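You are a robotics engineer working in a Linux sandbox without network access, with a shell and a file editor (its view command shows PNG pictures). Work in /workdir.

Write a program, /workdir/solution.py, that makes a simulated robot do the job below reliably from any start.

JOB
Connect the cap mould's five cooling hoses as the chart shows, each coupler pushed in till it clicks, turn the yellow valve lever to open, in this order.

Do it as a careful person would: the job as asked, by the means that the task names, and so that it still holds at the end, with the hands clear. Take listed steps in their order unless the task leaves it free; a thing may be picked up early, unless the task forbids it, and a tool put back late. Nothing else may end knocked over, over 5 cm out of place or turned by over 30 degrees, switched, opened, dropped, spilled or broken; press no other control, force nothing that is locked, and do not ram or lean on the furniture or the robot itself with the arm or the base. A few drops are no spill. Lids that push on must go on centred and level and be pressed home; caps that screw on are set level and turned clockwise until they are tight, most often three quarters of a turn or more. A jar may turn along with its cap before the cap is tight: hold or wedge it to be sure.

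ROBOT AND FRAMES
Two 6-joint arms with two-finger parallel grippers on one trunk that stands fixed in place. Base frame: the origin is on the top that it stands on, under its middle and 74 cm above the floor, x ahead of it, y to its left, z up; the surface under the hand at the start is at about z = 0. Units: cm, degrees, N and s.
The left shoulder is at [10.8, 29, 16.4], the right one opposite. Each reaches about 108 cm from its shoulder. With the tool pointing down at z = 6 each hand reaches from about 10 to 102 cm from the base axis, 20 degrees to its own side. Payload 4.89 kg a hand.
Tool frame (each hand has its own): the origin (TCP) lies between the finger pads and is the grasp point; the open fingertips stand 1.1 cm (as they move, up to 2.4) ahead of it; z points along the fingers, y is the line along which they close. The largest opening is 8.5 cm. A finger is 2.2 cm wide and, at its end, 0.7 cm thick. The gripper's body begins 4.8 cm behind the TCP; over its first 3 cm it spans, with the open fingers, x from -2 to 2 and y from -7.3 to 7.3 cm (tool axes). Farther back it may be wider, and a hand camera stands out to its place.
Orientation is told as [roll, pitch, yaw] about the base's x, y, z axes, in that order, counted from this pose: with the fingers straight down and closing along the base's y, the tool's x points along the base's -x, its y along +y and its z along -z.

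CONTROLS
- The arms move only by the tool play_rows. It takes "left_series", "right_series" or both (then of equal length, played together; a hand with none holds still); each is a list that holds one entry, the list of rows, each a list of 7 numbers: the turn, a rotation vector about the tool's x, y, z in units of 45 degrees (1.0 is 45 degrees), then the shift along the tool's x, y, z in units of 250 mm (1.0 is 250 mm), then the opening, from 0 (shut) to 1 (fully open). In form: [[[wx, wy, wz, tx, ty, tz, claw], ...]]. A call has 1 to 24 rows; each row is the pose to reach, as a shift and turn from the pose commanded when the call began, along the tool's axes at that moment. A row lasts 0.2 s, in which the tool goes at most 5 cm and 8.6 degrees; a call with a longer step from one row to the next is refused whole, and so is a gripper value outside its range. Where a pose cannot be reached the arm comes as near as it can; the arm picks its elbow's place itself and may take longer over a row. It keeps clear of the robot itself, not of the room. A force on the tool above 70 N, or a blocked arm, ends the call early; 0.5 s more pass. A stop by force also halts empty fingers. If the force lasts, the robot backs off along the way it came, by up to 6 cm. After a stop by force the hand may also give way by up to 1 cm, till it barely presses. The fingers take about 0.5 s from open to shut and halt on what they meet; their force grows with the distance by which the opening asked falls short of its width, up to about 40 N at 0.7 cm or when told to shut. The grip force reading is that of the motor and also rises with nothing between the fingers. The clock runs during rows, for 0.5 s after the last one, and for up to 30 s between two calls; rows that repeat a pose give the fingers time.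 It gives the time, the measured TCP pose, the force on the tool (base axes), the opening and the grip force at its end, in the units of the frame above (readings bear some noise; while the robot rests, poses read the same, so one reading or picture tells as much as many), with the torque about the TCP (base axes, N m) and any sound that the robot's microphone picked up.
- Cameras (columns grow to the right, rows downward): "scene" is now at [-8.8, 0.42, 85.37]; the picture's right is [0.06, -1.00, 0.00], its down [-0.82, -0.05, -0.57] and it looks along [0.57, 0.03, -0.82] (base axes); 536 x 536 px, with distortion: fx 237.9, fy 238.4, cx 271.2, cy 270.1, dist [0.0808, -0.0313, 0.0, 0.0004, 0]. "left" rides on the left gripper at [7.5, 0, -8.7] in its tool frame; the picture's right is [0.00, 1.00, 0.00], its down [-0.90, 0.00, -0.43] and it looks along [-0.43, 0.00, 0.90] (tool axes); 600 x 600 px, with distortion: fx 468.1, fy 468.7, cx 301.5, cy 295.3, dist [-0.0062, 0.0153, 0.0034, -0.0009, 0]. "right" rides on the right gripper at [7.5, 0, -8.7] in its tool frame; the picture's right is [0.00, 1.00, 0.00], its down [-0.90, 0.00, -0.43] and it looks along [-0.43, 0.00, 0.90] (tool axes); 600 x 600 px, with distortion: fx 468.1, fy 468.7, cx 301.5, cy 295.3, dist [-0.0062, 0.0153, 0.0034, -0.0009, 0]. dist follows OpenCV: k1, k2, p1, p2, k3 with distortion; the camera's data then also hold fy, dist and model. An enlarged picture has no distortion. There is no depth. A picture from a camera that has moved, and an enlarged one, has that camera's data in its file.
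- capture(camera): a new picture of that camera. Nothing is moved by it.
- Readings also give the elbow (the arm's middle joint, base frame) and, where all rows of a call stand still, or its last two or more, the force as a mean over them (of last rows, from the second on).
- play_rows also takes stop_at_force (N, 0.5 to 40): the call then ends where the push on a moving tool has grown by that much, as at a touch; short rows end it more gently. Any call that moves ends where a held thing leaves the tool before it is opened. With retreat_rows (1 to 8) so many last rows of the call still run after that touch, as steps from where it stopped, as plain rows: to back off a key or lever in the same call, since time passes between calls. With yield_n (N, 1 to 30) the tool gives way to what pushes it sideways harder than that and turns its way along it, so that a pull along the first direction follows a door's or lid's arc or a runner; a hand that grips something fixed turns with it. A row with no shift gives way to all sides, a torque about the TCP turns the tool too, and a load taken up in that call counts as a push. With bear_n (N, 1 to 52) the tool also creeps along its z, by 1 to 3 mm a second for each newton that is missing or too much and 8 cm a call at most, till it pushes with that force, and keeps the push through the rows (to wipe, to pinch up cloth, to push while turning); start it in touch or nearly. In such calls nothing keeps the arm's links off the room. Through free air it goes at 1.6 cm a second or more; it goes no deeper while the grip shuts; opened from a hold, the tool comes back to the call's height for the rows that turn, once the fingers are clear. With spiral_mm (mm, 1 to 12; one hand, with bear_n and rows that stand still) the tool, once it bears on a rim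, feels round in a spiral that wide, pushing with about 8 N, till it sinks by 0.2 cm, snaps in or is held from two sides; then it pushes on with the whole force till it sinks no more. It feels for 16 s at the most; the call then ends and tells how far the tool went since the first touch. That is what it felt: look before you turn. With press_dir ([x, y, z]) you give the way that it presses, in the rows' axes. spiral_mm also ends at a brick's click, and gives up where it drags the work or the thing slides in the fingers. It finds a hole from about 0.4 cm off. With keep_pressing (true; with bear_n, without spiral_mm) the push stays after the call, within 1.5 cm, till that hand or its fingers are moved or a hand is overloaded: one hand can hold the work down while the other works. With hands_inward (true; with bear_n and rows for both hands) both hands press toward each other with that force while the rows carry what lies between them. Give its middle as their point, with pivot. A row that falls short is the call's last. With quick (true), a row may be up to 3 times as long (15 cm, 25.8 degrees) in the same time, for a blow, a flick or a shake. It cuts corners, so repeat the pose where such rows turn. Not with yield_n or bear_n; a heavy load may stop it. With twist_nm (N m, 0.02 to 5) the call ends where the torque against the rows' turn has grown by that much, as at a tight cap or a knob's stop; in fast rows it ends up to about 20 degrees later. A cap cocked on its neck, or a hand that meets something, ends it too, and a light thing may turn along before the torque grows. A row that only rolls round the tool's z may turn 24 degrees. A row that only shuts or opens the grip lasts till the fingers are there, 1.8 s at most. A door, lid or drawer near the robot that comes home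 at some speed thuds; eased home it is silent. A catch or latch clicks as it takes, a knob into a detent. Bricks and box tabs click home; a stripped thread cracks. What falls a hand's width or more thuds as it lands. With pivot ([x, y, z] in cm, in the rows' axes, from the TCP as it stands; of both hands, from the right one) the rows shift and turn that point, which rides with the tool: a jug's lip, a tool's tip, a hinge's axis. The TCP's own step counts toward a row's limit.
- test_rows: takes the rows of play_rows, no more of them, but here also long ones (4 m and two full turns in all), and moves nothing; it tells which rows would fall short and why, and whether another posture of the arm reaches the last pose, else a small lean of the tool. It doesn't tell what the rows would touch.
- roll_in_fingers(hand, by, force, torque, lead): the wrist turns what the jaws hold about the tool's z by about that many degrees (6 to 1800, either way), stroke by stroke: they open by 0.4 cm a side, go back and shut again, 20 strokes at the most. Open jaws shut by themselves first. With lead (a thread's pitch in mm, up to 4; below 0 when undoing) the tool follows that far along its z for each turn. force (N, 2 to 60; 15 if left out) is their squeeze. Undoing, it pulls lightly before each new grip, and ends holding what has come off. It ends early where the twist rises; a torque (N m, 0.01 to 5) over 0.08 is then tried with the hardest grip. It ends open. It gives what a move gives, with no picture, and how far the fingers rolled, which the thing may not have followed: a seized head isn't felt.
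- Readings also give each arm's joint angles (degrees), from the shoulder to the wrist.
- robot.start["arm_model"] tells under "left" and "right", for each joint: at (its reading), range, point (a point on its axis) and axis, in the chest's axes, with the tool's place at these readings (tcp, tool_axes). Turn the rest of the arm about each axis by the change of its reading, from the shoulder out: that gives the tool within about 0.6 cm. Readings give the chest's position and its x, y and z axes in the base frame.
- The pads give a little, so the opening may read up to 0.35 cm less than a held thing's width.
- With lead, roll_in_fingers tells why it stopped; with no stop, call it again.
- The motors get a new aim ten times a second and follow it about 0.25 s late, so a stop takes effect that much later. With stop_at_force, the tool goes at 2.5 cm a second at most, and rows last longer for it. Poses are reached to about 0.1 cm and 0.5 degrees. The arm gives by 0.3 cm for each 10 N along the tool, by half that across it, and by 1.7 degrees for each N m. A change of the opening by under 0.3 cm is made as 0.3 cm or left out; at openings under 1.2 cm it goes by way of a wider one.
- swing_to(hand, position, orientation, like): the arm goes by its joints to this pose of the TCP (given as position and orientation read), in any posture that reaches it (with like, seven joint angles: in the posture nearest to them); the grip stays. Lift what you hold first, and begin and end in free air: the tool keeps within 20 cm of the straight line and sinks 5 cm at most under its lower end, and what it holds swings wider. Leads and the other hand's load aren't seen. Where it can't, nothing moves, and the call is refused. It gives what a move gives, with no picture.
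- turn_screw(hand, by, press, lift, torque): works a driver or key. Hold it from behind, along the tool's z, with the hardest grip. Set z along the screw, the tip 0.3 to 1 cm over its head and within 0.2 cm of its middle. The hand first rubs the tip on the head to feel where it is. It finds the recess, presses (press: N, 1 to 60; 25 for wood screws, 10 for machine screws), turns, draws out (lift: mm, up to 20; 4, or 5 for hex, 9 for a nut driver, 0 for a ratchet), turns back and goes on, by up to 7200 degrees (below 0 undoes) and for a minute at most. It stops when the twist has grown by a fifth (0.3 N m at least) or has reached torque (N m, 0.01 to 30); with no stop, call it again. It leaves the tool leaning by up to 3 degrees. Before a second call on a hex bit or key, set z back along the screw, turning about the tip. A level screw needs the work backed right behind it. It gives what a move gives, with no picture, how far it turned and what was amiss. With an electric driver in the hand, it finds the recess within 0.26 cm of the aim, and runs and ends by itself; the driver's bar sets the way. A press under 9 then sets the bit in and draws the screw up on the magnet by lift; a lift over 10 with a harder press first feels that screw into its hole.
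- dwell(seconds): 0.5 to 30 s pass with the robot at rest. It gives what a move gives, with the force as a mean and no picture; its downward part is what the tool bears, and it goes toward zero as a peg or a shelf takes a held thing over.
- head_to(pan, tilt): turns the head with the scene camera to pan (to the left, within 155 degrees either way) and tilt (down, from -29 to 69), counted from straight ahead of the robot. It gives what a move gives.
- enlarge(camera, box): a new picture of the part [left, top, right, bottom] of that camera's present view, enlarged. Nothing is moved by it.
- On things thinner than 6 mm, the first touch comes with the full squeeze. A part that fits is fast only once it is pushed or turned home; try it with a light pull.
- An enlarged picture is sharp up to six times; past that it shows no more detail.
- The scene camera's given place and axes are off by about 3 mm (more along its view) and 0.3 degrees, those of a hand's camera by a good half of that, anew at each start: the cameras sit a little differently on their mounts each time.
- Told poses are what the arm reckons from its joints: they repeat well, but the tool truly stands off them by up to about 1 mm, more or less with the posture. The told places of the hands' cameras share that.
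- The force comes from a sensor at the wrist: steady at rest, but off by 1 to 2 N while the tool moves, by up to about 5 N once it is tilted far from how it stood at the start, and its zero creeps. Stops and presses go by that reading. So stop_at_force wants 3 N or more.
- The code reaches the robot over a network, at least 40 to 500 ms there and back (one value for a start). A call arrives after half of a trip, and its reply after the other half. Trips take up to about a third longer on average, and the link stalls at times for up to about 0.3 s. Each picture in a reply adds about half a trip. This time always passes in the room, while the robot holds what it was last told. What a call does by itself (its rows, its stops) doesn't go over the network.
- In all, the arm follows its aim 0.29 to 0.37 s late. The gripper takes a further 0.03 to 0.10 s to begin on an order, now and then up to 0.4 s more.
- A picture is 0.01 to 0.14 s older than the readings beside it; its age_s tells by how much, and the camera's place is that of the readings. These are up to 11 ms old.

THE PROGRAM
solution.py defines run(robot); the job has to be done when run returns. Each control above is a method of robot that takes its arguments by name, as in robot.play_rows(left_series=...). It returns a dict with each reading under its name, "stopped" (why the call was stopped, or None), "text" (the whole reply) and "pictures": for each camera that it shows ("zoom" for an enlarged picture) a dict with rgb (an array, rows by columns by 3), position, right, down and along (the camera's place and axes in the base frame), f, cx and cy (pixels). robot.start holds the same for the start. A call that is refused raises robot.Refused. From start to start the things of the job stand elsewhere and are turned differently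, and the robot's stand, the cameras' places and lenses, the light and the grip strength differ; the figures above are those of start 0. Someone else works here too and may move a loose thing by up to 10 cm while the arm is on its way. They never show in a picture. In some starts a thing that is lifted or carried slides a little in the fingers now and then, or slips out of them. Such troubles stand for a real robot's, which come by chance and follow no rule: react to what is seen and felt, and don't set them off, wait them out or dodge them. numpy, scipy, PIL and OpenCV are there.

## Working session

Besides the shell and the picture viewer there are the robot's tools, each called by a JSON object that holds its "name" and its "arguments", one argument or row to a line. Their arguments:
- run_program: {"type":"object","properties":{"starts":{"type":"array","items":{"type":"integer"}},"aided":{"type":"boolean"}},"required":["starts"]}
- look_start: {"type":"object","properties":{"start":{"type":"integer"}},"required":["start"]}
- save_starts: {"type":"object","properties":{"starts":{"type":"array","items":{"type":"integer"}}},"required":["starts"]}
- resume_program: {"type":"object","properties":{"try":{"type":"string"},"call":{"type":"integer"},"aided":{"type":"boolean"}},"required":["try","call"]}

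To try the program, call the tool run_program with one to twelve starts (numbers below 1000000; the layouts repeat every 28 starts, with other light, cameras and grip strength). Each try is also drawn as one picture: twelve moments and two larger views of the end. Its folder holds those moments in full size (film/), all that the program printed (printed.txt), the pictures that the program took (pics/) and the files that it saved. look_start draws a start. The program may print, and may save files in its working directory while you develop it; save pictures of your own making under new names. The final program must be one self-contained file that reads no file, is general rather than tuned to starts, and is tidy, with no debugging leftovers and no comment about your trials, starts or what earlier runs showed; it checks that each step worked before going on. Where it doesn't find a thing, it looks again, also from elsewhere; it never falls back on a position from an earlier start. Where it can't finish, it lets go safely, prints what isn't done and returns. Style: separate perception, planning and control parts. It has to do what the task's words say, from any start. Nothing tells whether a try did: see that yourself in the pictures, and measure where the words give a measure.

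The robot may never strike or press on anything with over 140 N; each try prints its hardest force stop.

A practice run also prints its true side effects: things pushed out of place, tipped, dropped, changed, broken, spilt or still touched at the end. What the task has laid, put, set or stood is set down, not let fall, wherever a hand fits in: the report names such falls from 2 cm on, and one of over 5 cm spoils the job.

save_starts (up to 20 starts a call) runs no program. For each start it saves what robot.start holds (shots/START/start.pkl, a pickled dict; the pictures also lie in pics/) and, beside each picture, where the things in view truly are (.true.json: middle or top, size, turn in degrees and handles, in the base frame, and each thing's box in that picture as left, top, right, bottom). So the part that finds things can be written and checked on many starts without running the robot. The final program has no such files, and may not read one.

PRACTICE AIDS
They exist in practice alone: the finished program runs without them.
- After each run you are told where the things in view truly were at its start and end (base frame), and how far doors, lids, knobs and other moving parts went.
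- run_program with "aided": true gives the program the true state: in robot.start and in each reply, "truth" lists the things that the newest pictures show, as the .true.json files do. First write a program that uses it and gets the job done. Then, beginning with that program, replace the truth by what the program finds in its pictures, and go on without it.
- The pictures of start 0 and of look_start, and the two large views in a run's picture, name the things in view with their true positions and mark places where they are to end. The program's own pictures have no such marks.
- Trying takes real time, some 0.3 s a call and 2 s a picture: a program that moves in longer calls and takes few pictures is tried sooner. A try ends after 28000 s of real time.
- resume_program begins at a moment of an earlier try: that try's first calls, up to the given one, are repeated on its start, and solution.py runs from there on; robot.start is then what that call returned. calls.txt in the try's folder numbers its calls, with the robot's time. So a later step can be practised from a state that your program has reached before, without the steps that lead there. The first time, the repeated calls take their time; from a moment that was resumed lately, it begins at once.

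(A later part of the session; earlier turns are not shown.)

{"name": "run_program", "arguments": {
  "starts": [0,17]
}}

```text
start 0: the program ran to its end; ended at 429 s after 209 calls; force stops 0; side effects: none; picture: runs/012_start0/film.png
truly, at the start (base frame, cm): blue hose middle [41.9, 23.5, 0.5]; blue hose coupler middle [44.0, 40.8, 0.9], turned 173.0 degrees; blue hose coupler middle [40.0, 6.2, 0.9], turned -7.0 degrees; blue hose middle [36.7, 31.9, 0.5]; blue hose coupler middle [37.3, 49.3, 0.9], turned 178.0 degrees; blue hose coupler middle [36.3, 14.5, 0.9], turned -2.0 degrees; red hose middle [40.5, -20.2, 0.5]; red hose coupler middle [38.0, -3.0, 0.9], turned 8.0 degrees; red hose coupler middle [42.3, -37.5, 0.9], turned -175.0 degrees; red hose middle [31.5, -10.7, 0.5]; red hose coupler middle [34.8, 6.4, 0.9], turned -11.0 degrees; red hose coupler middle [28.0, -27.8, 0.9], turned 169.0 degrees; black hose middle [17.3, 9.4, 0.5]; black hose coupler middle [23.3, 25.8, 0.9], turned -20.0 degrees; black hose coupler middle [11.2, -6.9, 0.9], turned 160.0 degrees; yellow valve lever middle [49.0, 29.6, 12.6], turned to 0.0 degrees (shut 0.0, open 90.0)
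truly, at the end (base frame, cm): blue hose middle [36.9, 19.2, 3.7]; blue hose coupler middle [45.0, 28.7, 4.0], turned 90.0 degrees; blue hose coupler middle [45.0, 9.5, 4.0], turned 89.0 degrees; blue hose middle [35.9, 19.2, 3.0]; blue hose coupler middle [44.9, 24.3, 4.0], turned 83.0 degrees; blue hose coupler middle [45.0, 14.0, 4.0], turned 93.0 degrees; red hose middle [35.8, -18.1, 3.0]; red hose coupler middle [45.0, -13.0, 4.0], turned -90.0 degrees; red hose coupler middle [45.0, -23.3, 4.0], turned -92.0 degrees; red hose middle [36.8, -18.1, 3.7]; red hose coupler middle [45.0, -8.5, 4.0], turned -90.0 degrees; red hose coupler middle [45.0, -27.7, 4.0], turned -91.0 degrees; black hose middle [35.7, 0.3, 3.3]; black hose coupler middle [45.0, 5.0, 4.0], turned -90.0 degrees; black hose coupler middle [44.9, -4.1, 4.0], turned -92.0 degrees; yellow valve lever middle [45.9, 26.5, 12.6], turned to 89.4 degrees (shut 0.0, open 90.0)
truly, parts that move: yellow valve lever turns from 0 (shut) to 90 (open) degrees: 0 at the start, 0 to 89.4 on the way, 89.4 at the end
Chart: blue A-2, blue B-1, black 3-4, red 5-D, red 6-C
connect red C 6
connect blue B 1
lay blue
connect blue A 2
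lay red
connect red D 5
lay black
connect black 3 4
The valve is open.

start 17: the program ran to its end; ended at 999 s after 504 calls; force stops 0; side effects: pressed on wallx- with the arm or base; picture: runs/012_start17/film.png
truly, at the start (base frame, cm): blue hose middle [38.9, 32.0, 0.5]; blue hose coupler middle [39.8, 49.4, 0.9], turned 177.0 degrees; blue hose coupler middle [38.1, 14.6, 0.9], turned -3.0 degrees; blue hose middle [30.9, 29.6, 0.5]; blue hose coupler middle [29.0, 46.9, 0.9], turned -174.0 degrees; blue hose coupler middle [32.9, 12.3, 0.9], turned 6.0 degrees; red hose middle [37.2, -17.4, 0.5]; red hose coupler middle [37.1, 0.0, 0.9], turned 0.0 degrees; red hose coupler middle [37.1, -34.8, 0.9], turned 180.0 degrees; red hose middle [22.7, -12.9, 0.5]; red hose coupler middle [19.9, 4.3, 0.9], turned 9.0 degrees; red hose coupler middle [25.3, -30.1, 0.9], turned -171.0 degrees; black hose middle [18.1, 11.4, 0.5]; black hose coupler middle [17.2, -6.0, 0.9], turned 177.0 degrees; yellow valve lever middle [49.0, 34.6, 12.6], turned to 0.0 degrees (shut 0.0, open 90.0)
truly, at the end (base frame, cm): blue hose middle [35.9, 24.1, 3.0]; blue hose coupler middle [45.0, 29.3, 4.0], turned 88.0 degrees; blue hose coupler middle [45.0, 19.0, 4.0], turned 91.0 degrees; blue hose middle [36.8, 24.1, 3.7]; blue hose coupler middle [45.0, 33.7, 4.0], turned 90.0 degrees; blue hose coupler middle [45.0, 14.5, 4.0], turned 93.0 degrees; red hose middle [35.8, -13.2, 3.0]; red hose coupler middle [45.0, -8.0, 4.0], turned -89.0 degrees; red hose coupler middle [45.0, -18.3, 4.0], turned -92.0 degrees; red hose middle [36.8, -13.2, 3.7]; red hose coupler middle [45.0, -3.5, 4.0], turned -86.0 degrees; red hose coupler middle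 [45.0, -22.7, 4.0], turned -91.0 degrees; black hose middle [35.8, 5.4, 3.3]; black hose coupler middle [45.0, 10.0, 4.0], turned 88.0 degrees; black hose coupler middle [45.0, 1.0, 4.0], turned 91.0 degrees; yellow valve lever middle [45.9, 31.5, 12.6], turned to 90.0 degrees (shut 0.0, open 90.0)
truly, parts that move: yellow valve lever turns from 0 (shut) to 90 (open) degrees: 0 at the start, 0 to 90 on the way, 90 at the end
 3 (right hand): the arm was blocked (forearm on something outside); the commanded pose is now the measured one
lay black
  setback: stopped in row 2 (right hand): the arm was blocked (forearm on something outside); the commanded pose is now the measured one
  setback while setting down: stopped in row 3 (right hand): the arm was blocked (forearm on something outside); the commanded pose is now the measured one
  setback while setting down: stopped in row 3 (right hand): the arm was blocked (forearm on something outside); the commanded pose is now the measured one
  setback while setting down: stopped in row 4 (right hand): the arm was blocked (forearm on something outside); the commanded pose is now the measured one
lay black
lay black
rake black
  setback: stopped in row 13 (right hand): the arm was blocked; the commanded pose is now the measured one
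  setback while setting down: stopped in row 3 (right hand): the arm was blocked (forearm on something outside); the commanded pose is now the measured one
  setback while setting down: stopped in row 3 (right hand): the arm was blocked (forearm on something outside); the commanded pose is now the measured one
  setback while setting down: stopped in row 3 (right hand): the arm was blocked (forearm on something outside); the commanded pose is now the measured one
The right hand couldn't draw back: stopped in row 3 (right hand): the arm was blocked (forearm on something outside); the commanded pose is now the measured one
rake black
rake black
rake black
  setback: stopped in row 3 (right hand): the arm was blocked (forearm on something outside); the commanded pose is now the measured one
  setback while setting down: stopped in row 3 (right hand): the arm was blocked (forearm on something outside); the commanded pose is now the measured one
  setback while setting down: stopped in row 3 (right hand): the arm was blocked (forearm on something outside); the commanded pose is now the measured one
  setback while setting down: stopped in row 3 (right hand): the arm was blocked (forearm on something outside); the commanded pose is now the measured one
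The right hand couldn't draw back: stopped in row 3 (right hand): the arm was blocked (forearm on something outside); the commanded pose is now the measured one
rake black
  setback: stopped in row 3 (right hand): the arm was blocked (forearm on something outside); the commanded pose is now the measured one
rake black
rake black
connect black 3 4
The valve is open.
```

```bash
cd /workdir && ls && ls runs runs/012_start17 && cat runs/012_start17/printed.txt | head -80 && wc -l src/*.py runs/012_start17/log.txt
```

```text
__pycache__
dev
out
pics
runs
shots
solution.py
src
start0
runs:
002_start1
004_start0
005_start0
006_start0
007_start0
008_start0
009_start0
010_start0
011_start11
011_start14
011_start18
011_start2
011_start21
011_start8
012_start0
012_start17

runs/012_start17:
calls.txt
film
film.png
log.txt
pics
printed.txt
solution.py
Chart: blue A-2, blue B-1, black 3-4, red 5-D, red 6-C
connect blue B 1
connect red C 6
lay blue
connect blue A 2
lay red
  setback: stopped in row 13 (right hand): the arm was blocked; the commanded pose is now the measured one
  setback while setting down: stopped in row 2 (right hand): the arm was blocked (forearm on something outside); the commanded pose is now the measured one
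  setback while setting down: stopped in row 2 (right hand): the arm was blocked (forearm on something outside); the commanded pose is now the measured one
  setback while setting down: stopped in row 2 (right hand): the arm was blocked (forearm on something outside); the commanded pose is now the measured one
The right hand couldn't draw back: stopped in row 2 (right hand): the arm was blocked (forearm on something outside); the commanded pose is now the measured one
lay red
  setback: stopped in row 2 (right hand): the arm was blocked; the commanded pose is now the measured one
  setback while setting down: stopped in row 2 (right hand): the arm was blocked (forearm on something outside); the commanded pose is now the measured one
  setback while setting down: stopped in row 2 (right hand): the arm was blocked (forearm on something outside); the commanded pose is now the measured one
  setback while setting down: stopped in row 2 (right hand): the arm was blocked (forearm on something outside); the commanded pose is now the measured one
The right hand couldn't draw back: stopped in row 2 (right hand): the arm was blocked (forearm on something outside); the commanded pose is now the measured one
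lay black
  setback: stopped in row 2 (right hand): the arm was blocked (forearm on something outside); the commanded pose is now the measured one
  setback while setting down: stopped in row 2 (right hand): the arm was blocked (forearm on something outside); the commanded pose is now the measured one
  setback while setting down: stopped in row 2 (right hand): the arm was blocked (forearm on something outside); the commanded pose is now the measured one
  setback while setting down: stopped in row 2 (right hand): the arm was blocked (forearm on something outside); the commanded pose is now the measured one
The right hand couldn't draw back: stopped in row 2 (right hand): the arm was blocked (forearm on something outside); the commanded pose is now the measured one
lay black
  setback: stopped in row 2 (right hand): the arm was blocked (forearm on something outside); the commanded pose is now the measured one
  setback while setting down: stopped in row 2 (right hand): the arm was blocked (forearm on something outside); the commanded pose is now the measured one
  setback while setting down: stopped in row 3 (right hand): the arm was blocked (forearm on something outside); the commanded pose is now the measured one
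  setback while setting down: stopped in row 2 (right hand): the arm was blocked (forearm on something outside); the commanded pose is now the measured one
The right hand couldn't draw back: stopped in row 2 (right hand): the arm was blocked (forearm on something outside); the commanded pose is now the measured one
rake red
  setback: stopped in row 2 (right hand): the arm was blocked (forearm on something outside); the commanded pose is now the measured one
  setback while setting down: stopped in row 3 (right hand): the arm was blocked (forearm on something outside); the commanded pose is now the measured one
  setback while setting down: stopped in row 2 (right hand): the arm was blocked (forearm on something outside); the commanded pose is now the measured one
  setback while setting down: stopped in row 2 (right hand): the arm was blocked (forearm on something outside); the commanded pose is now the measured one
The right hand couldn't draw back: stopped in row 2 (right hand): the arm was blocked (forearm on something outside); the commanded pose is now the measured one
rake red
  setback: stopped in row 2 (right hand): the arm was blocked (forearm on something outside); the commanded pose is now the measured one
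  setback while setting down: stopped in row 3 (right hand): the arm was blocked (forearm on something outside); the commanded pose is now the measured one
  setback while setting down: stopped in row 2 (right hand): the arm was blocked (forearm on something outside); the commanded pose is now the measured one
  setback while setting down: stopped in row 2 (right hand): the arm was blocked (forearm on something outside); the commanded pose is now the measured one
The right hand couldn't draw back: stopped in row 3 (right hand): the arm was blocked (forearm on something outside); the commanded pose is now the measured one
rake red
  setback: stopped in row 3 (right hand): the arm was blocked (forearm on something outside); the commanded pose is now the measured one
  setback while setting down: stopped in row 3 (right hand): the arm was blocked (forearm on something outside); the commanded pose is now the measured one
  setback while setting down: stopped in row 2 (right hand): the arm was blocked (forearm on something outside); the commanded pose is now the measured one
  setback while setting down: stopped in row 3 (right hand): the arm was blocked (forearm on something outside); the commanded pose is now the measured one
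The right hand couldn't draw back: stopped in row 2 (right hand): the arm was blocked (forearm on something outside); the commanded pose is now the measured one
rake red
  setback: stopped in row 2 (right hand): the arm was blocked (forearm on something outside); the commanded pose is now the measured one
  setback while setting down: stopped in row 3 (right hand): the arm was blocked (forearm on something outside); the commanded pose is now the measured one
  setback while setting down: stopped in row 3 (right hand): the arm was blocked (forearm on something outside); the commanded pose is now the measured one
  setback while setting down: stopped in row 3 (right hand): the arm was blocked (forearm on something outside); the commanded pose is now the measured one
The right hand couldn't draw back: stopped in row 3 (right hand): the arm was blocked (forearm on something outside); the commanded pose is now the measured one
rake red
  setback: stopped in row 2 (right hand): the arm was blocked (forearm on something outside); the commanded pose is now the measured one
  setback while setting down: stopped in row 3 (right hand): the arm was blocked (forearm on something outside); the commanded pose is now the measured one
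  setback while setting down: stopped in row 3 (right hand): the arm was blocked (forearm on something outside); the commanded pose is now the measured one
  setback while setting down: stopped in row 2 (right hand): the arm was blocked (forearm on something outside); the commanded pose is now the measured one
The right hand couldn't draw back: stopped in row 3 (right hand): the arm was blocked; the commanded pose is now the measured one
rake red
  setback: stopped in row 2 (right hand): the arm was blocked (forearm on something outside); the commanded pose is now the measured one
  setback while setting down: stopped in row 3 (right hand): the arm was blocked (forearm on something outside); the commanded pose is now the measured one
  setback while setting down: stopped in row 3 (right hand): the arm was blocked (forearm on something outside); the commanded pose is now the measured one
rake red
lay red
connect red D 5
lay black
  setback: stopped in row 4 (right hand): the arm was blocked; the commanded pose is now the measured one
  setback while setting down: stopped in row 3 (right hand): the arm was blocked (forearm on something outside); the commanded pose is now the measured one
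  setback while setting down: stopped in row 4 (right hand): the arm was blocked (forearm on something outside); the commanded pose is now the measured one
  setback while setting down: stopped in row 4 (right hand): the arm was blocked (forearm on something outside); the commanded pose is now the measured one
connect black 3 4
  setback: stopped in row 13 (right hand): the arm was blocked; the commanded pose is now the measured one
  setback while setting down: stopped in row 3 (right hand): the arm was blocked (forearm on something outside); the commanded pose is now the measured one
  setback while setting down: stopped in row 3 (right hand): the arm was blocked (forearm on something outside); the commanded pose is now the measured one
  setback while setting down: stopped in row 3 (right hand): the arm was blocked (forearm on something outside); the commanded pose is now the measured one
The right hand couldn't draw back: stopped in row 3 (right hand): the arm was blocked (forearm on something outside); the commanded pose is now the measured one
connect black 3 4
  setback: stopped in row 2 (right hand): the arm was blocked; the commanded pose is now the measured one
  setback while setting down: stopped in row 3 (right hand): the arm was blocked (forearm on something outside); the commanded pose is now the measured one
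   139 src/a_head.py
   435 src/b_perception.py
   590 src/c_planning.py
   399 src/d_control.py
    33 src/z_debug.py
   677 runs/012_start17/log.txt
  2273 total
```

```bash
cd /workdir && cat src/a_head.py src/c_planning.py
```

```text
"""Connect the cap mould's five cooling hoses as the chart shows, then open the valve.

The program works in rounds: it surveys the bench, plans one action and carries it out.
A hose whose couplers lie free is taken with both hands, bent to a U and plugged in. Any
other hose is first laid where both hands can take it. Lengths are in cm, angles in
degrees and forces in N; places are in the base frame unless said otherwise.
"""
import itertools
from dataclasses import dataclass, field, replace

import cv2
import numpy as np
from scipy import ndimage, optimize
from scipy.spatial import cKDTree
from scipy.spatial.transform import Rotation

# ======================================================================================
# Dimensions and geometry
# ======================================================================================

# The fixture's frame: origin on the bench under the middle of the socket faces, x into them.
SOCKETS = {"A": 28.25, "B": 23.75, "1": 13.5, "2": 9.0, "3": 4.5,
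           "4": -4.5, "5": -9.0, "6": -13.5, "C": -23.75, "D": -28.25}
SOCKET_HEIGHT = 4.0
MOULD = ((0, -15.75, 0), (8, 15.75, 10))
MOULD_PINS = ((1.5, -14.8, 10), (7, 14.8, 13.6))
SUPPLY = ((0, 21.25, 0), (6, 30.75, 10))
RETURN = ((0, -30.75, 0), (6, -21.25, 10))
LEVER = ((1.8, 24.5, 10), (4.2, 33.8, 14))
PIPEWORK = ((6, -30, 0), (28, 30, 9))
BRACKETS = ((2, -21.25, 0), (6, 21.25, 1.5))
CHART = ((13.5, -21.5, 0), (17, 21.5, 38))
BACK_WALL = ((28, -150, -80), (40, 150, 150))
SIDE_WALL = ((-150, -80, -80), (40, -60.5, 150))
BENCH_HALF_WIDTH = 60.0
LEVER_PIVOT = (3.0, 26.0)
LEVER_TOP = 13.9

# A coupler's stations along its axis, from its middle toward its nose.
NOSE_TIP, SHOULDER, COLLAR_FRONT, COLLAR_BACK = 2.4, 1.0, -1.2, -2.4
BODY_RADIUS, NOSE_RADIUS, HOSE_RADIUS = 0.9, 0.435, 0.45
HOSE_LENGTH = 30.0
COLOURS = ("blue", "red", "black")

SIDES = {"left": 1, "right": -1}
UP = np.array([0.0, 0.0, 1.0])
FINGERS_DOWN = np.diag([-1.0, 1.0, -1.0])


def direction(heading):
    """Level unit vectors for headings."""
    angle = np.radians(heading)
    return np.stack([np.cos(angle), np.sin(angle), np.zeros_like(angle)], axis=-1)


def heading_of(vector):
    return np.degrees(np.arctan2(vector[..., 1], vector[..., 0]))


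def wrap(angle):
    return (angle + 180.0) % 360.0 - 180.0


def length(vector):
    return np.linalg.norm(vector, axis=-1)


def unit(vector):
    return vector / np.maximum(length(vector), 1e-9)[..., None]


def ramp(value, low, high):
    return np.clip((value - low) / (high - low), 0.0, 1.0)


def grid(*axes):
    """All combinations of the axes' values, one to a row."""
    return np.stack(np.meshgrid(*axes, indexing="ij"), axis=-1).reshape(-1, len(axes)).astype(float)


def around(reach, step):
    count = int(round(reach / step))
    return np.arange(-count, count + 1) * step


def place_points(points, frames):
    """Local points (n, 3) set into level frames (..., [x, y, yaw]); gives (..., n, 3)."""
    frames = np.asarray(frames, float)[..., None, :]
    points = np.asarray(points, float).reshape(-1, 3)
    origin = frames * [1, 1, 0]
    return (origin + points[:, :1] * direction(frames[..., 2])
            + points[:, 1:2] * direction(frames[..., 2] + 90) + points[:, 2:] * UP)


@dataclass
class Fixture:
    """The mould with its two manifolds, lever and chart."""
    x: float
    y: float
    yaw: float

    def world(self, local):
        return place_points(local, [self.x, self.y, self.yaw]).reshape(np.shape(local))

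    def local(self, world):
        axes = np.array([direction(self.yaw), direction(self.yaw + 90), UP])
        return (world - np.array([self.x, self.y, 0.0])) @ axes.T

    def socket(self, name, standoff=0.0):
        """The point on a socket's axis that far in front of its face."""
        return self.world([-standoff, SOCKETS[name], SOCKET_HEIGHT])


@dataclass
class Coupler:
    centre: np.ndarray
    heading: float
    colour: str
    socket: str = None

    def at(self, station):
        return self.centre + station * direction(self.heading)


@dataclass(eq=False)
class Hose:
    """A hose's line from collar to collar, and those of its couplers that are in sight."""
    colour: str
    line: np.ndarray
    ends: list
    below: list = field(default_factory=list)

    def plugged(self):
        return [end for end in self.ends if end.socket]

    def loose(self):
        return [end for end in self.ends if not end.socket]


# ======================================================================================
# Planning
# ======================================================================================
# A pose is [x, y, z, yaw, tilt, roll]: tilt leans the hand toward its camera, roll leans it
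# sideways. A route is a list of waypoints {side: pose}; a hand that isn't named stays.

PARK = {side: np.array([45.0, 35.0 * sign, 50.0, 0.0, 0.0, 0.0]) for side, sign in SIDES.items()}
FULL_OPENING = 8.5
JAW_GAP = 3.0
GRIP_STATION = -0.95
HOVER = 7.0
TRAVEL_HEIGHT, CARRY_HEIGHT, WAIT_HEIGHT, HANG_HEIGHT = 24.0, 17.0, 8.5, 35.0
READY_GAP, SEATED_GAP = 2.2, SHOULDER - NOSE_TIP
HAND_SPACING = 19.25
SPAN = HOSE_LENGTH - 2 * COLLAR_BACK
HANG_BACK, HANG_DROP = 17.7, 26.5
POST = (((-8, -3, 0), (7.2, 3, 11.5)), ((-5.5, -5.5, 0), (5.5, 5.5, 2)), ((-14, -4, 0), (1, 4, 90)))
ROOM = (MOULD, MOULD_PINS, SUPPLY, RETURN, LEVER, PIPEWORK, BRACKETS, CHART, BACK_WALL, SIDE_WALL)


def rotation(poses):
    """The tool's axes, as columns."""
    poses = np.asarray(poses, float)
    angles = np.stack([poses[..., 3], poses[..., 5], -poses[..., 4]], axis=-1)
    return Rotation.from_euler("ZXY", angles, degrees=True).as_matrix() @ FINGERS_DOWN


def shifted(pose, shift):
    return pose + np.append(shift, [0, 0, 0])


def backed_off(pose, distance):
    return shifted(pose, -distance * rotation(pose)[:, 2])


def at_height(pose, height):
    return shifted(pose, (height - pose[2]) * UP)


def spread(start, route, step, turn):
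    """Both hands' poses along a route, at most a step and a turn apart."""
    now, poses = dict(start), []
    for waypoint in route:
        goal = {**now, **waypoint}
        count = int(np.ceil(max(max(length(goal[s][:3] - now[s][:3]) / step,
                                    length(goal[s][3:] - now[s][3:]) / turn, 1) for s in now)))
        poses += [{s: now[s] + (goal[s] - now[s]) * k / count for s in now} for k in range(1, count + 1)]
        now = goal
    return poses


# ---- the robot's shape ---------------------------------------------------------------

def fingertip_reach(opening):
    return np.sqrt(33.06 - (opening / 2 - 0.55) ** 2) - 3.3


def hand_points(opening):
    """Points on the gripper's hull, in the tool's frame."""
    half, tip = opening / 2, fingertip_reach(opening)
    finger = [(half + out, tip - back) for out, back in
              ((0.05, 0), (0.7, 0), (0.05, 1), (1.0, 1), (1.4, 2), (1.9, 3), (2.6, 4), (3.2, 5.1))]
    between = [(0, tip - back) for back in (2.5, 3.5, 4.5)]
    points = [(x, sign * y, z) for x in (-1.1, -0.37, 0.37, 1.1) for sign in (-1, 1) for y, z in finger + between]
    points += [(x, sign * y, z) for x in (-1.35, 1.35) for sign in (-1, 1)
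               for y, z in ((5.4, -4.8), (6.3, -5.9), (6.75, -7.1), (5.5, -8.5))]
    points += [(x, sign * y, z) for x in (-2, 2) for sign in (-1, 1) for y, z in ((half + 1.5, -2), (2, -4.8))]
    points += [(*(3.75 * direction(angle)[:2]), z) for angle in range(0, 360, 30) for z in (-8, -12)]
    return np.array(points, float)


def arm_shape(side, poses, opening=JAW_GAP):
    """Spheres that cover an arm at poses (n, 6), and whether it can take each of them."""
    mirror = np.array([1, SIDES[side], 1])
    poses = np.asarray(poses, float) * np.append(mirror, [SIDES[side], 1, SIDES[side]])
    axes, tcp = rotation(poses), poses[:, :3]
    base = np.broadcast_to([6.0, 42.0, 16.4], tcp.shape)
    wrist = tcp - 24.2 * axes[..., 2]
    radius = length((wrist - base)[:, :2])
    swing = heading_of(wrist - base) + np.degrees(np.arcsin(np.minimum(1, 13.4 / radius)))
    outward, inward = direction(swing), direction(swing - 90)
    knuckle = wrist - 10 * unit(np.cross(inward, axes[..., 2]))
    forearm_end = knuckle - 12.7 * inward
    out, high = np.sum((knuckle - base) * outward, axis=1), knuckle[:, 2] - base[:, 2]
    stretch = np.hypot(out, high)
    lean = np.arctan2(out, high) - np.arccos(np.clip((42.5 ** 2 + stretch ** 2 - 39.2 ** 2) / (85 * stretch), -1, 1))
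    upper = np.sin(lean)[:, None] * outward + np.cos(lean)[:, None] * UP
    elbow, shoulder = base + 42.5 * upper, base + 13.8 * inward
    camera = tcp + axes @ [7.5, 0, -9.5]
    lens = camera - shoulder
    lens_gap = length(lens - np.clip(np.sum(lens * upper, axis=1), 0, 42.5)[:, None] * upper)
    able = ((radius > 15) & (stretch > 15.8) & (stretch < 79) & (np.degrees(lean) > -44) & (lens_gap > 11.3)
            & (np.abs(poses[:, 3] - swing) < 168))
    links = ((base - 10 * UP, base, 7.0, 2), (base, shoulder, 7.0, 3), (shoulder, shoulder + 42.5 * upper, 5.6, 8),
             (elbow + 2 * inward, elbow + 14.5 * inward, 5.9, 3), (elbow + 0.7 * inward, forearm_end, 4.3, 8),
             (forearm_end, knuckle, 4.6, 3), (knuckle, wrist, 4.6, 3), (wrist, tcp - 12 * axes[..., 2], 4.0, 4), (camera, camera, 3.0, 1))
    centres = [np.linspace(first, last, count, axis=1) for first, last, _, count in links]
    radii = [np.full(count, size) for _, _, size, count in links]
    hand = hand_points(opening)
    centres.append(tcp[:, None] + hand @ axes.swapaxes(1, 2))
    radii.append(np.zeros(len(hand)))
    return np.concatenate(centres, axis=1) * mirror, np.concatenate(radii), able


def box_distance(points, boxes):
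    low, high = np.array(boxes, float).swapaxes(0, 1)
    outside = np.maximum(low - points[..., None, :], points[..., None, :] - high)
    return (length(np.maximum(outside, 0)) + np.minimum(outside.max(axis=-1), 0)).min(axis=-1)


def arm_fits(fixture, side, poses, margin, opening=JAW_GAP, room=ROOM):
    """Whether an arm can take all the poses, clear of the room and of the robot's post."""
    centres, radii, able = arm_shape(side, poses, opening)
    if not able.all():
        return False
    gaps = np.minimum(box_distance(fixture.local(centres), room), box_distance(centres, POST)) - radii
    return bool(gaps.min() >= margin)


def route_fits(fixture, start, route, opening=JAW_GAP, room=ROOM):
    """Whether both arms can follow a route, clear of the room and of each other."""
    poses = spread(start, route, 4.0, 15.0)
    tracks = {side: np.array([pose[side] for pose in poses]) for side in SIDES}
    moving = {side for waypoint in route for side in waypoint}
    if not all(arm_fits(fixture, side, tracks[side], 0.25, opening, room) for side in moving):
        return False
    (left, radii, _), (right, _, _) = (arm_shape(side, tracks[side], opening) for side in SIDES)
    bulky = (radii > 0) | (np.arange(len(radii)) % 3 == 0)
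    radii = np.maximum(radii[bulky], 1.0)
    gaps = length(left[:, bulky, None] - right[:, None, bulky]) - radii[:, None] - radii
    return bool(gaps.min() >= 1.0)


# ---- grips ---------------------------------------------------------------------------

@dataclass(frozen=True)
class Grip:
    """A way to hold a coupler: the camera rides over the hose or, if backward, over the nose."""
    side: str
    tilt: float
    backward: bool = False

    def unwind(self, heading):
        """The count of a heading that keeps the wrist within its range."""
        sign, half_turn = SIDES[self.side], 180 * self.backward
        return sign * (wrap(sign * (heading + half_turn) + 35) - 35) - half_turn

    def depth(self):
        """How far ahead of the TCP the coupler lies when the fingertips just reach the bench."""
        tilt = np.radians(abs(self.tilt))
        return fingertip_reach(2 * BODY_RADIUS) - (BODY_RADIUS - 0.04 - 1.1 * np.sin(tilt)) / np.cos(tilt)

    def pose(self, centre, heading, roll=0.0):
        pose = np.array([*(centre + GRIP_STATION * direction(heading)), heading + 180 * self.backward, self.tilt, roll])
        return backed_off(pose, self.depth())

    def taking(self, coupler):
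        return self.pose(coupler.centre, self.unwind(coupler.heading))

    def carried(self, pose):
        """The centre, axis and upward direction of the coupler in a hand at this pose."""
        axes = rotation(pose)
        tilt = np.radians(self.tilt)
        axis = axes @ [-np.cos(tilt), 0, np.sin(tilt)] * (-1 if self.backward else 1)
        upward = axes @ [-np.sin(tilt), 0, -np.cos(tilt)]
        return pose[:3] + self.depth() * axes[:, 2] - GRIP_STATION * axis, axis, upward


PLUG_TILTS = (10.0, 6.0)
PLUG_ROLLS = (0.0, 12.0, 22.0)
MOVING_GRIPS = ((10.0, False), (0.0, False), (10.0, True), (22.0, False), (-12.0, False), (22.0, True), (-12.0, True))


@dataclass
class Hold:
    """One hand's part in a plan: the coupler that it takes, and the socket, if any, for it."""
    grip: Grip
    coupler: Coupler
    socket: str = None
    roll: float = 0.0

    def facing(self, fixture, gap):
        """The pose with the coupler's nose that far in front of its socket."""
        return self.grip.pose(fixture.socket(self.socket, NOSE_TIP + gap), fixture.yaw, self.roll)


@dataclass
class Plan:
    """An action: the hands come in by the approach, take their holds, if any, and follow the route."""
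    kind: str
    hose: Hose
    spot: np.ndarray
    holds: list
    route: list
    approach: list = None
    rehearsal: list = None


def end_of(start, route):
    return {side: pose for waypoint in [start] + route for side, pose in waypoint.items()}


def detours(side, pose):
    """A pose, and poses farther from the arm's base, where the elbow doesn't swing back as much."""
    outward = unit((pose[:3] - [6, 42 * SIDES[side], 0]) * [1, 1, 0])
    ways = (direction(0.0), outward, direction(-70.0 * SIDES[side]))
    shifts = [distance * way for distance in (8, 16, 24) for way in ways]
    return [pose] + [shifted(pose, shift) for shift in shifts]


def transit(fixture, start, side, goal):
    """A route for one empty hand between the parked pose and a pose over the bench, or None."""
    low = min(goal, start[side], key=lambda pose: pose[2])
    for via, height in itertools.product(detours(side, low), (TRAVEL_HEIGHT, 14.0)):
        route = [{side: at_height(via, max(height, low[2]))}, {side: goal}]
        if route_fits(fixture, start, route):
            return route
    return None


def ready_route(hold, fixture):
    ready = hold.facing(fixture, READY_GAP)
    return [{hold.grip.side: shifted(ready, (WAIT_HEIGHT - SOCKET_HEIGHT) * UP)}, {hold.grip.side: ready}]


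def work_out(plan, fixture):
    """Adds the approach to a plan, and all that the hands will do in it; False if it doesn't fit."""
    taking = {hold.grip.side: hold.grip.taking(hold.coupler) for hold in plan.holds}
    first = {side: backed_off(pose, HOVER) for side, pose in taking.items()} or plan.route[0]
    work = ([taking] if taking else []) + plan.route
< truncated lines 370-466 >
        share = min(1.0, height / HANG_DROP)
        back = (SPAN - HANG_BACK) * share ** 1.6 + 2.5 * share ** 0.5
        route.append({grip.side: grip.pose(goal.at(-back) + height * UP, heading)})
    return route


def loop_of(fixture, link):
    """The hose as it will lie once a link is made."""
    colour, left, right = link
    radius = min((SOCKETS[left] - SOCKETS[right]) / 2, HOSE_LENGTH / np.pi)
    leg = HOSE_LENGTH / 2 - np.pi * radius / 2
    run = np.linspace(-HOSE_LENGTH / 2, HOSE_LENGTH / 2, 31)
    angle = np.clip(run / radius, -np.pi / 2, np.pi / 2)
    out = SHOULDER - COLLAR_BACK + leg + radius * np.cos(angle) - np.abs(run - radius * angle)
    line = np.c_[-out, (SOCKETS[left] + SOCKETS[right]) / 2 - radius * np.sin(angle), np.full(31, 2.5)]
    return Hose(colour, fixture.world(line), [seated_coupler(fixture, name, colour) for name in (left, right)])


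def seated_coupler(fixture, socket, colour):
    return Coupler(fixture.socket(socket, SHOULDER), fixture.yaw, colour, socket)


class Clutter:
    """The hoses that fingers have to stay clear of."""

    def __init__(self, hoses):
        outlines = [outline_of(hose) for hose in hoses] + [(np.full((1, 3), 500.0), np.zeros(1))]
        self.points = np.vstack([points for points, _ in outlines])
        self.radii = np.concatenate([radii for _, radii in outlines])
        self.plan = cKDTree(self.points[:, :2])

    def gap(self, pose, opening=JAW_GAP):
        near = self.plan.query_ball_point(pose[:2], 10.0)
        if not near:
            return 10.0
        hand = pose[:3] + hand_points(opening) @ rotation(pose).T
        return float(np.min(cKDTree(hand).query(self.points[near])[0] - self.radii[near]))

    def distance(self, points):
        return self.plan.query(points[..., :2])[0]


# ---- choosing an action --------------------------------------------------------------

class Planner:
    """Proposes actions for the bench as last surveyed, the best first."""

    def __init__(self, fixture, links, hoses, history):
        self.fixture, self.hoses, self.history = fixture, hoses, history
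        used = {end.socket for hose in hoses for end in hose.plugged()}
        self.links = links
        self.loops = [hose for hose in hoses if hose.plugged()]
        self.open_links = sorted((link for link in links if not used & set(link[1:])),
                                 key=lambda link: SOCKETS[link[1]] - SOCKETS[link[2]])
        self.loose = sorted((hose for hose in hoses if not hose.plugged() and self.link_for(hose)),
                            key=lambda hose: -fixture.local(hose.line)[:, 0].mean())
        self.half_done = [hose for hose in hoses if len(hose.plugged()) == 1
                          and not used >= set(self.link_at(hose.plugged()[0].socket)[1:])]

    def link_for(self, hose):
        return next((link for link in self.open_links if link[0] == hose.colour), None)

    def link_at(self, socket):
        return next(link for link in self.links if socket in link[1:])

    def others(self, hose):
        return [other for other in self.hoses if other is not hose]

    def proposals(self):
        """Hoses that a loop would shut in go first, and the middle loop, which shuts in most, last."""
        stuck = [hose for hose in self.loose if not self.takeable(hose, self.loops)]
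        threats = {hose: self.endangered_by(hose) for hose in self.loose}
        harmless = [hose for hose in self.loose if not threats[hose]]
        outer = [hose for hose in harmless if hose.colour != "black"]
        endangered = [hose for hose in self.loose if any(hose in others for others in threats.values())]
        stages = ((self.finishes, self.half_done), (self.rakes, stuck), (self.connections, outer),
                  (self.connections, [hose for hose in harmless if hose in endangered or self.just_laid(hose)]),
                  (self.relocations, endangered), (self.relocations, outer), (self.connections, harmless),
                  (self.relocations, harmless), (self.connections, self.loose), (self.relocations, self.loose),
                  (self.rakes, self.half_done + self.loose))
        done = set()
        for make, hoses in stages:
            for hose in sorted(hoses, key=lambda h: sum(other not in self.loops for other in h.below)):
                if (make, hose) not in done:
                    done.add((make, hose))
                    yield from (plan for plan in make(hose)
                                if self.history.tries(plan) < 2 and work_out(plan, self.fixture))

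    def just_laid(self, hose):
        return self.history.laid_last(hose)

    def can_take(self, grip, coupler, clutter, margin=0.0):
        pose = grip.taking(coupler)
        return (arm_fits(self.fixture, grip.side, [pose, backed_off(pose, HOVER)], 0.6 + margin)
                and clutter.gap(pose) >= 0.25 + margin)

    def moving_grips(self, hose, clutter, margin=0.0):
        for (tilt, backward), coupler in itertools.product(MOVING_GRIPS, hose.loose()):
            for side in sorted(SIDES, key=lambda s: -SIDES[s] * coupler.centre[1]):
                grip = Grip(side, tilt, backward)
                if (SIDES[side] * coupler.centre[1] > -16 and self.can_take(grip, coupler, clutter, margin)
                        and hang_route(self.fixture, {**PARK, side: grip.taking(coupler)}, side)):
                    yield Hold(grip, coupler)

    def takeable(self, hose, obstacles, margin=0.0):
        return any(self.moving_grips(hose, Clutter(obstacles), margin))

    def endangered_by(self, hose):
        """The hoses that could no longer be taken up once this one is connected."""
        loops = self.loops + [loop_of(self.fixture, self.link_for(hose))]
        return [other for other in self.loose if other is not hose and self.takeable(other, self.loops, 0.6)
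                and not self.takeable(other, loops, 0.6)]

    def lies_level(self, hose, coupler):
        """Whether a coupler rests on the bench, with no other hose under its neck."""
        line = hose.line if coupler is hose.ends[0] else hose.line[::-1]
        neck = np.vstack([line[:5], coupler.centre, coupler.at(NOSE_TIP)])
        lying = [other for other in self.others(hose) if other not in hose.below]
        return Clutter(lying).distance(neck).min() > 0.7

    def plug_holds(self, side, coupler, socket, clutter):
        """Holds by which a hand can take a coupler and seat it, the most upright first."""
        for roll, tilt in itertools.product(PLUG_ROLLS, PLUG_TILTS):
            hold = Hold(Grip(side, tilt), coupler, socket, SIDES[side] * roll)
            poses = [hold.facing(self.fixture, gap) for gap in (READY_GAP + 0.7, SEATED_GAP)]
            if arm_fits(self.fixture, side, poses, 0.25) and self.can_take(hold.grip, coupler, clutter):
                yield hold

    def connections(self, hose):
        if len(hose.ends) < 2 or (hose.below and not self.just_laid(hose)):
            return
        left, right = sorted(hose.ends, key=lambda end: -end.centre[1])
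        askew = [heading_of(left.centre - right.centre) - 90, left.heading - 90, right.heading + 90]
        if np.max(np.abs(wrap(np.array(askew)))) <= 55 and all(self.lies_level(hose, end) for end in hose.ends):
            yield from self.two_handed(hose, left, right, Clutter(self.others(hose)))

    def two_handed(self, hose, left, right, clutter):
        _, left_socket, right_socket = self.link_for(hose)
        choices = [list(itertools.islice(self.plug_holds(side, coupler, socket, clutter), 2))
                   for side, coupler, socket in (("left", left, left_socket), ("right", right, right_socket))]
        in_front = max(self.fixture.local(end.centre)[0] for end in (left, right)) < -4
        profiles = [[WAIT_HEIGHT] * 5] * bool(in_front) + [[CARRY_HEIGHT] * 5]
        for pair, heights in itertools.product(itertools.product(*choices), profiles):
            holds = sorted(pair, key=lambda hold: -abs(SOCKETS[hold.socket]))
            for order in (holds, holds[::-1]):
                yield Plan("connect", hose, left.centre, order, bend_route(order, self.fixture, heights))

    def finishes(self, hose):
        anchor = hose.plugged()[0].socket
        socket = next(name for name in self.link_at(anchor)[1:] if name != anchor)
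        clutter = Clutter(self.others(hose))
        for coupler, side in itertools.product(hose.loose(), SIDES):
            for hold in self.plug_holds(side, coupler, socket, clutter):
                route = swing_route(hold, self.fixture, anchor)
                if route:
                    yield Plan("finish", hose, coupler.centre, [hold], route)

    def lanes(self, hose):
        """Straight places for a hose in which both hands can take it, as (left, right) couplers."""
        clutter = Clutter(self.others(hose))
        loops = Clutter(self.loops)
        lanes = grid(np.arange(11, self.fixture.x - 7, 1.25), around(25, 2.5), 90 + around(30, 7.5))
        ends = place_points(grid([SPAN / 2, -SPAN / 2], [0], [BODY_RADIUS]), lanes)
        stations = np.arange(-14, 14.1, 1.0)
        body = place_points(grid(stations, [0], [0]), lanes)
        necks = place_points(grid(np.r_[SPAN / 2 + around(2, 1), -SPAN / 2 + around(2, 1)], [0], [0]), lanes)
        bases = np.array([[6.0, 42.0], [6.0, -42.0]])
        room = np.minimum.reduce([clutter.distance(necks).min(axis=1) - 3,
                                  3 * (clutter.distance(body[:, np.abs(stations) > 9.5]).min(axis=1) - 1.2),
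                                  length(ends[..., :2] - bases).min(axis=1) - 22,
                                  -self.fixture.local(ends)[..., 0].max(axis=1) - 7.5,
                                  ends[..., 0].min(axis=1) - 9,
                                  length(body[..., :2]).min(axis=1) - 8])
        crossed = (clutter.distance(body) < 1.2) * np.where(np.abs(stations) > 8, 1.0, 0.35)
        merit = (np.minimum(room, 3.5) - 0.5 * crossed.sum(axis=1) - 0.3 * (loops.distance(body) < 1.5).sum(axis=1)
                 - np.abs(lanes[:, 2] - 90) / 40 - np.abs(lanes[:, 1]) / 40)
        for index in np.argsort(-np.where(room > 0, merit, -np.inf))[:min(200, np.sum(room > 0))]:
            pair = [Coupler(ends[index, k], wrap(lanes[index, 2] + 180 * k), hose.colour) for k in (0, 1)]
            if (all(self.can_take(Grip(side, PLUG_TILTS[0]), replace(end, centre=end.at(1.0)), clutter, 0.3)
                    for side, end in zip(SIDES, pair))
                    and any(work_out(plan, self.fixture)
                            for plan in itertools.islice(self.two_handed(hose, *pair, clutter), 4))):
                yield pair

    def lay_routes(self, grip, start, lane):
        """Ways to lay a held hose into a lane, the least turn of the hand first."""
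        lift = hang_route(self.fixture, start, grip.side)
        for goal in sorted(lane, key=lambda end: abs(grip.taking(end)[3] - start[grip.side][3])):
            if lift and arm_fits(self.fixture, grip.side, [grip.taking(goal)], 0.6):
                yield lift + lay_route(grip, goal)

    def relocations(self, hose):
        holds = list(itertools.islice(self.moving_grips(hose, Clutter(self.others(hose))), 4))
        for lane in itertools.islice(self.lanes(hose), 8 if holds else 0):
            for hold in holds:
                start = {**PARK, hold.grip.side: hold.grip.taking(hold.coupler)}
                for route in self.lay_routes(hold.grip, start, lane):
                    yield Plan("lay", hose, hold.coupler.centre, [hold], route)

    def set_down_routes(self, hose, hold, start, anchor):
        """Ways to put down the one coupler that is still held; anchor: the socket of the other, if any."""
        if anchor:
            clutter = Clutter(self.others(hose))
            routes = [unswing_route(hold, self.fixture, anchor, turn) for turn in (80, 70, 90, 60, 100, 45, 110, 120)]
            routes.sort(key=lambda route: clutter.gap(route[-1][hold.grip.side]) < 0.5)
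        else:
            routes = (route for lane in itertools.islice(self.lanes(hose), 8)
                      for route in self.lay_routes(hold.grip, start, lane))
        return (route for route in routes if route_fits(self.fixture, start, route))

    def rakes(self, hose):
        """Strokes with shut fingers that push a hose toward the open middle of the bench."""
        clutter = Clutter(self.hoses)
        middle = np.array([(self.fixture.x + 8) / 2, 0.0, 0.0])
        strokes = []
        for index in range(1, len(hose.line) - 1):
            point = hose.line[index] * [1, 1, 0]
            push = unit(np.cross(hose.line[index + 1] - hose.line[index - 1], UP))
            gain = (middle - point) @ push
            from_end = len(hose.line) - index if hose.plugged() else min(index, len(hose.line) - index)
            strokes.append((min(abs(gain), 10) - 0.4 * from_end, point, push * np.sign(gain)))
        for _, point, push in sorted(strokes, key=lambda stroke: -stroke[0]):
            for tilt, backward in ((12.0, False), (25.0, False), (0.0, True), (-15.0, True)):
                side = "left" if point[1] > 0 else "right"
                yaw = Grip(side, tilt).unwind(heading_of(push if backward else -push))
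                tip = point - 2.3 * push + (0.2 + 1.1 * np.sin(np.radians(abs(tilt)))) * UP
                down = backed_off(np.array([*tip, yaw, tilt, 0.0]), fingertip_reach(0.0))
                done = shifted(down, 11 * push)
                if arm_fits(self.fixture, side, [down, done], 0.5, 0.0) and clutter.gap(down, 0.0) > 0.25:
                    yield Plan("rake", hose, point, [], [{side: shifted(down, HOVER * UP)}, {side: down}, {side: done}])


class History:
    """What has been tried, so that the planner doesn't go round in circles."""

    def __init__(self):
        self.plans = []

    def tries(self, plan):
        return sum((old.kind, old.hose.colour) == (plan.kind, plan.hose.colour) and length(old.spot - plan.spot) < 1.5
                   for old in self.plans)

    def laid_last(self, hose):
        """Whether this is the hose that the last action laid down, and so lies on top."""
        if not self.plans or self.plans[-1].kind != "lay" or self.plans[-1].hose.colour != hose.colour:
            return False
        (pose,) = self.plans[-1].route[-1].values()
        centre, _, _ = self.plans[-1].holds[0].grip.carried(pose)
        return any(length(end.centre - centre) < 2.5 for end in hose.ends)


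def inspection_pose(fixture, side, across):
    """A pose from which a hand's camera looks at the sockets round a place across the fixture."""
    return np.array([*fixture.world([-7.0, across, 19.0]), fixture.yaw, 25.0, 0.0])


def lever_pose(fixture, angle):
    """The pose that holds the lever's handle when it is turned by an angle."""
    heading = fixture.yaw + 90 + angle
    handle = fixture.world([*LEVER_PIVOT, LEVER_TOP + 0.4]) + 5.4 * direction(heading)
    return np.array([*handle, heading - 180, 0.0, 0.0])
```

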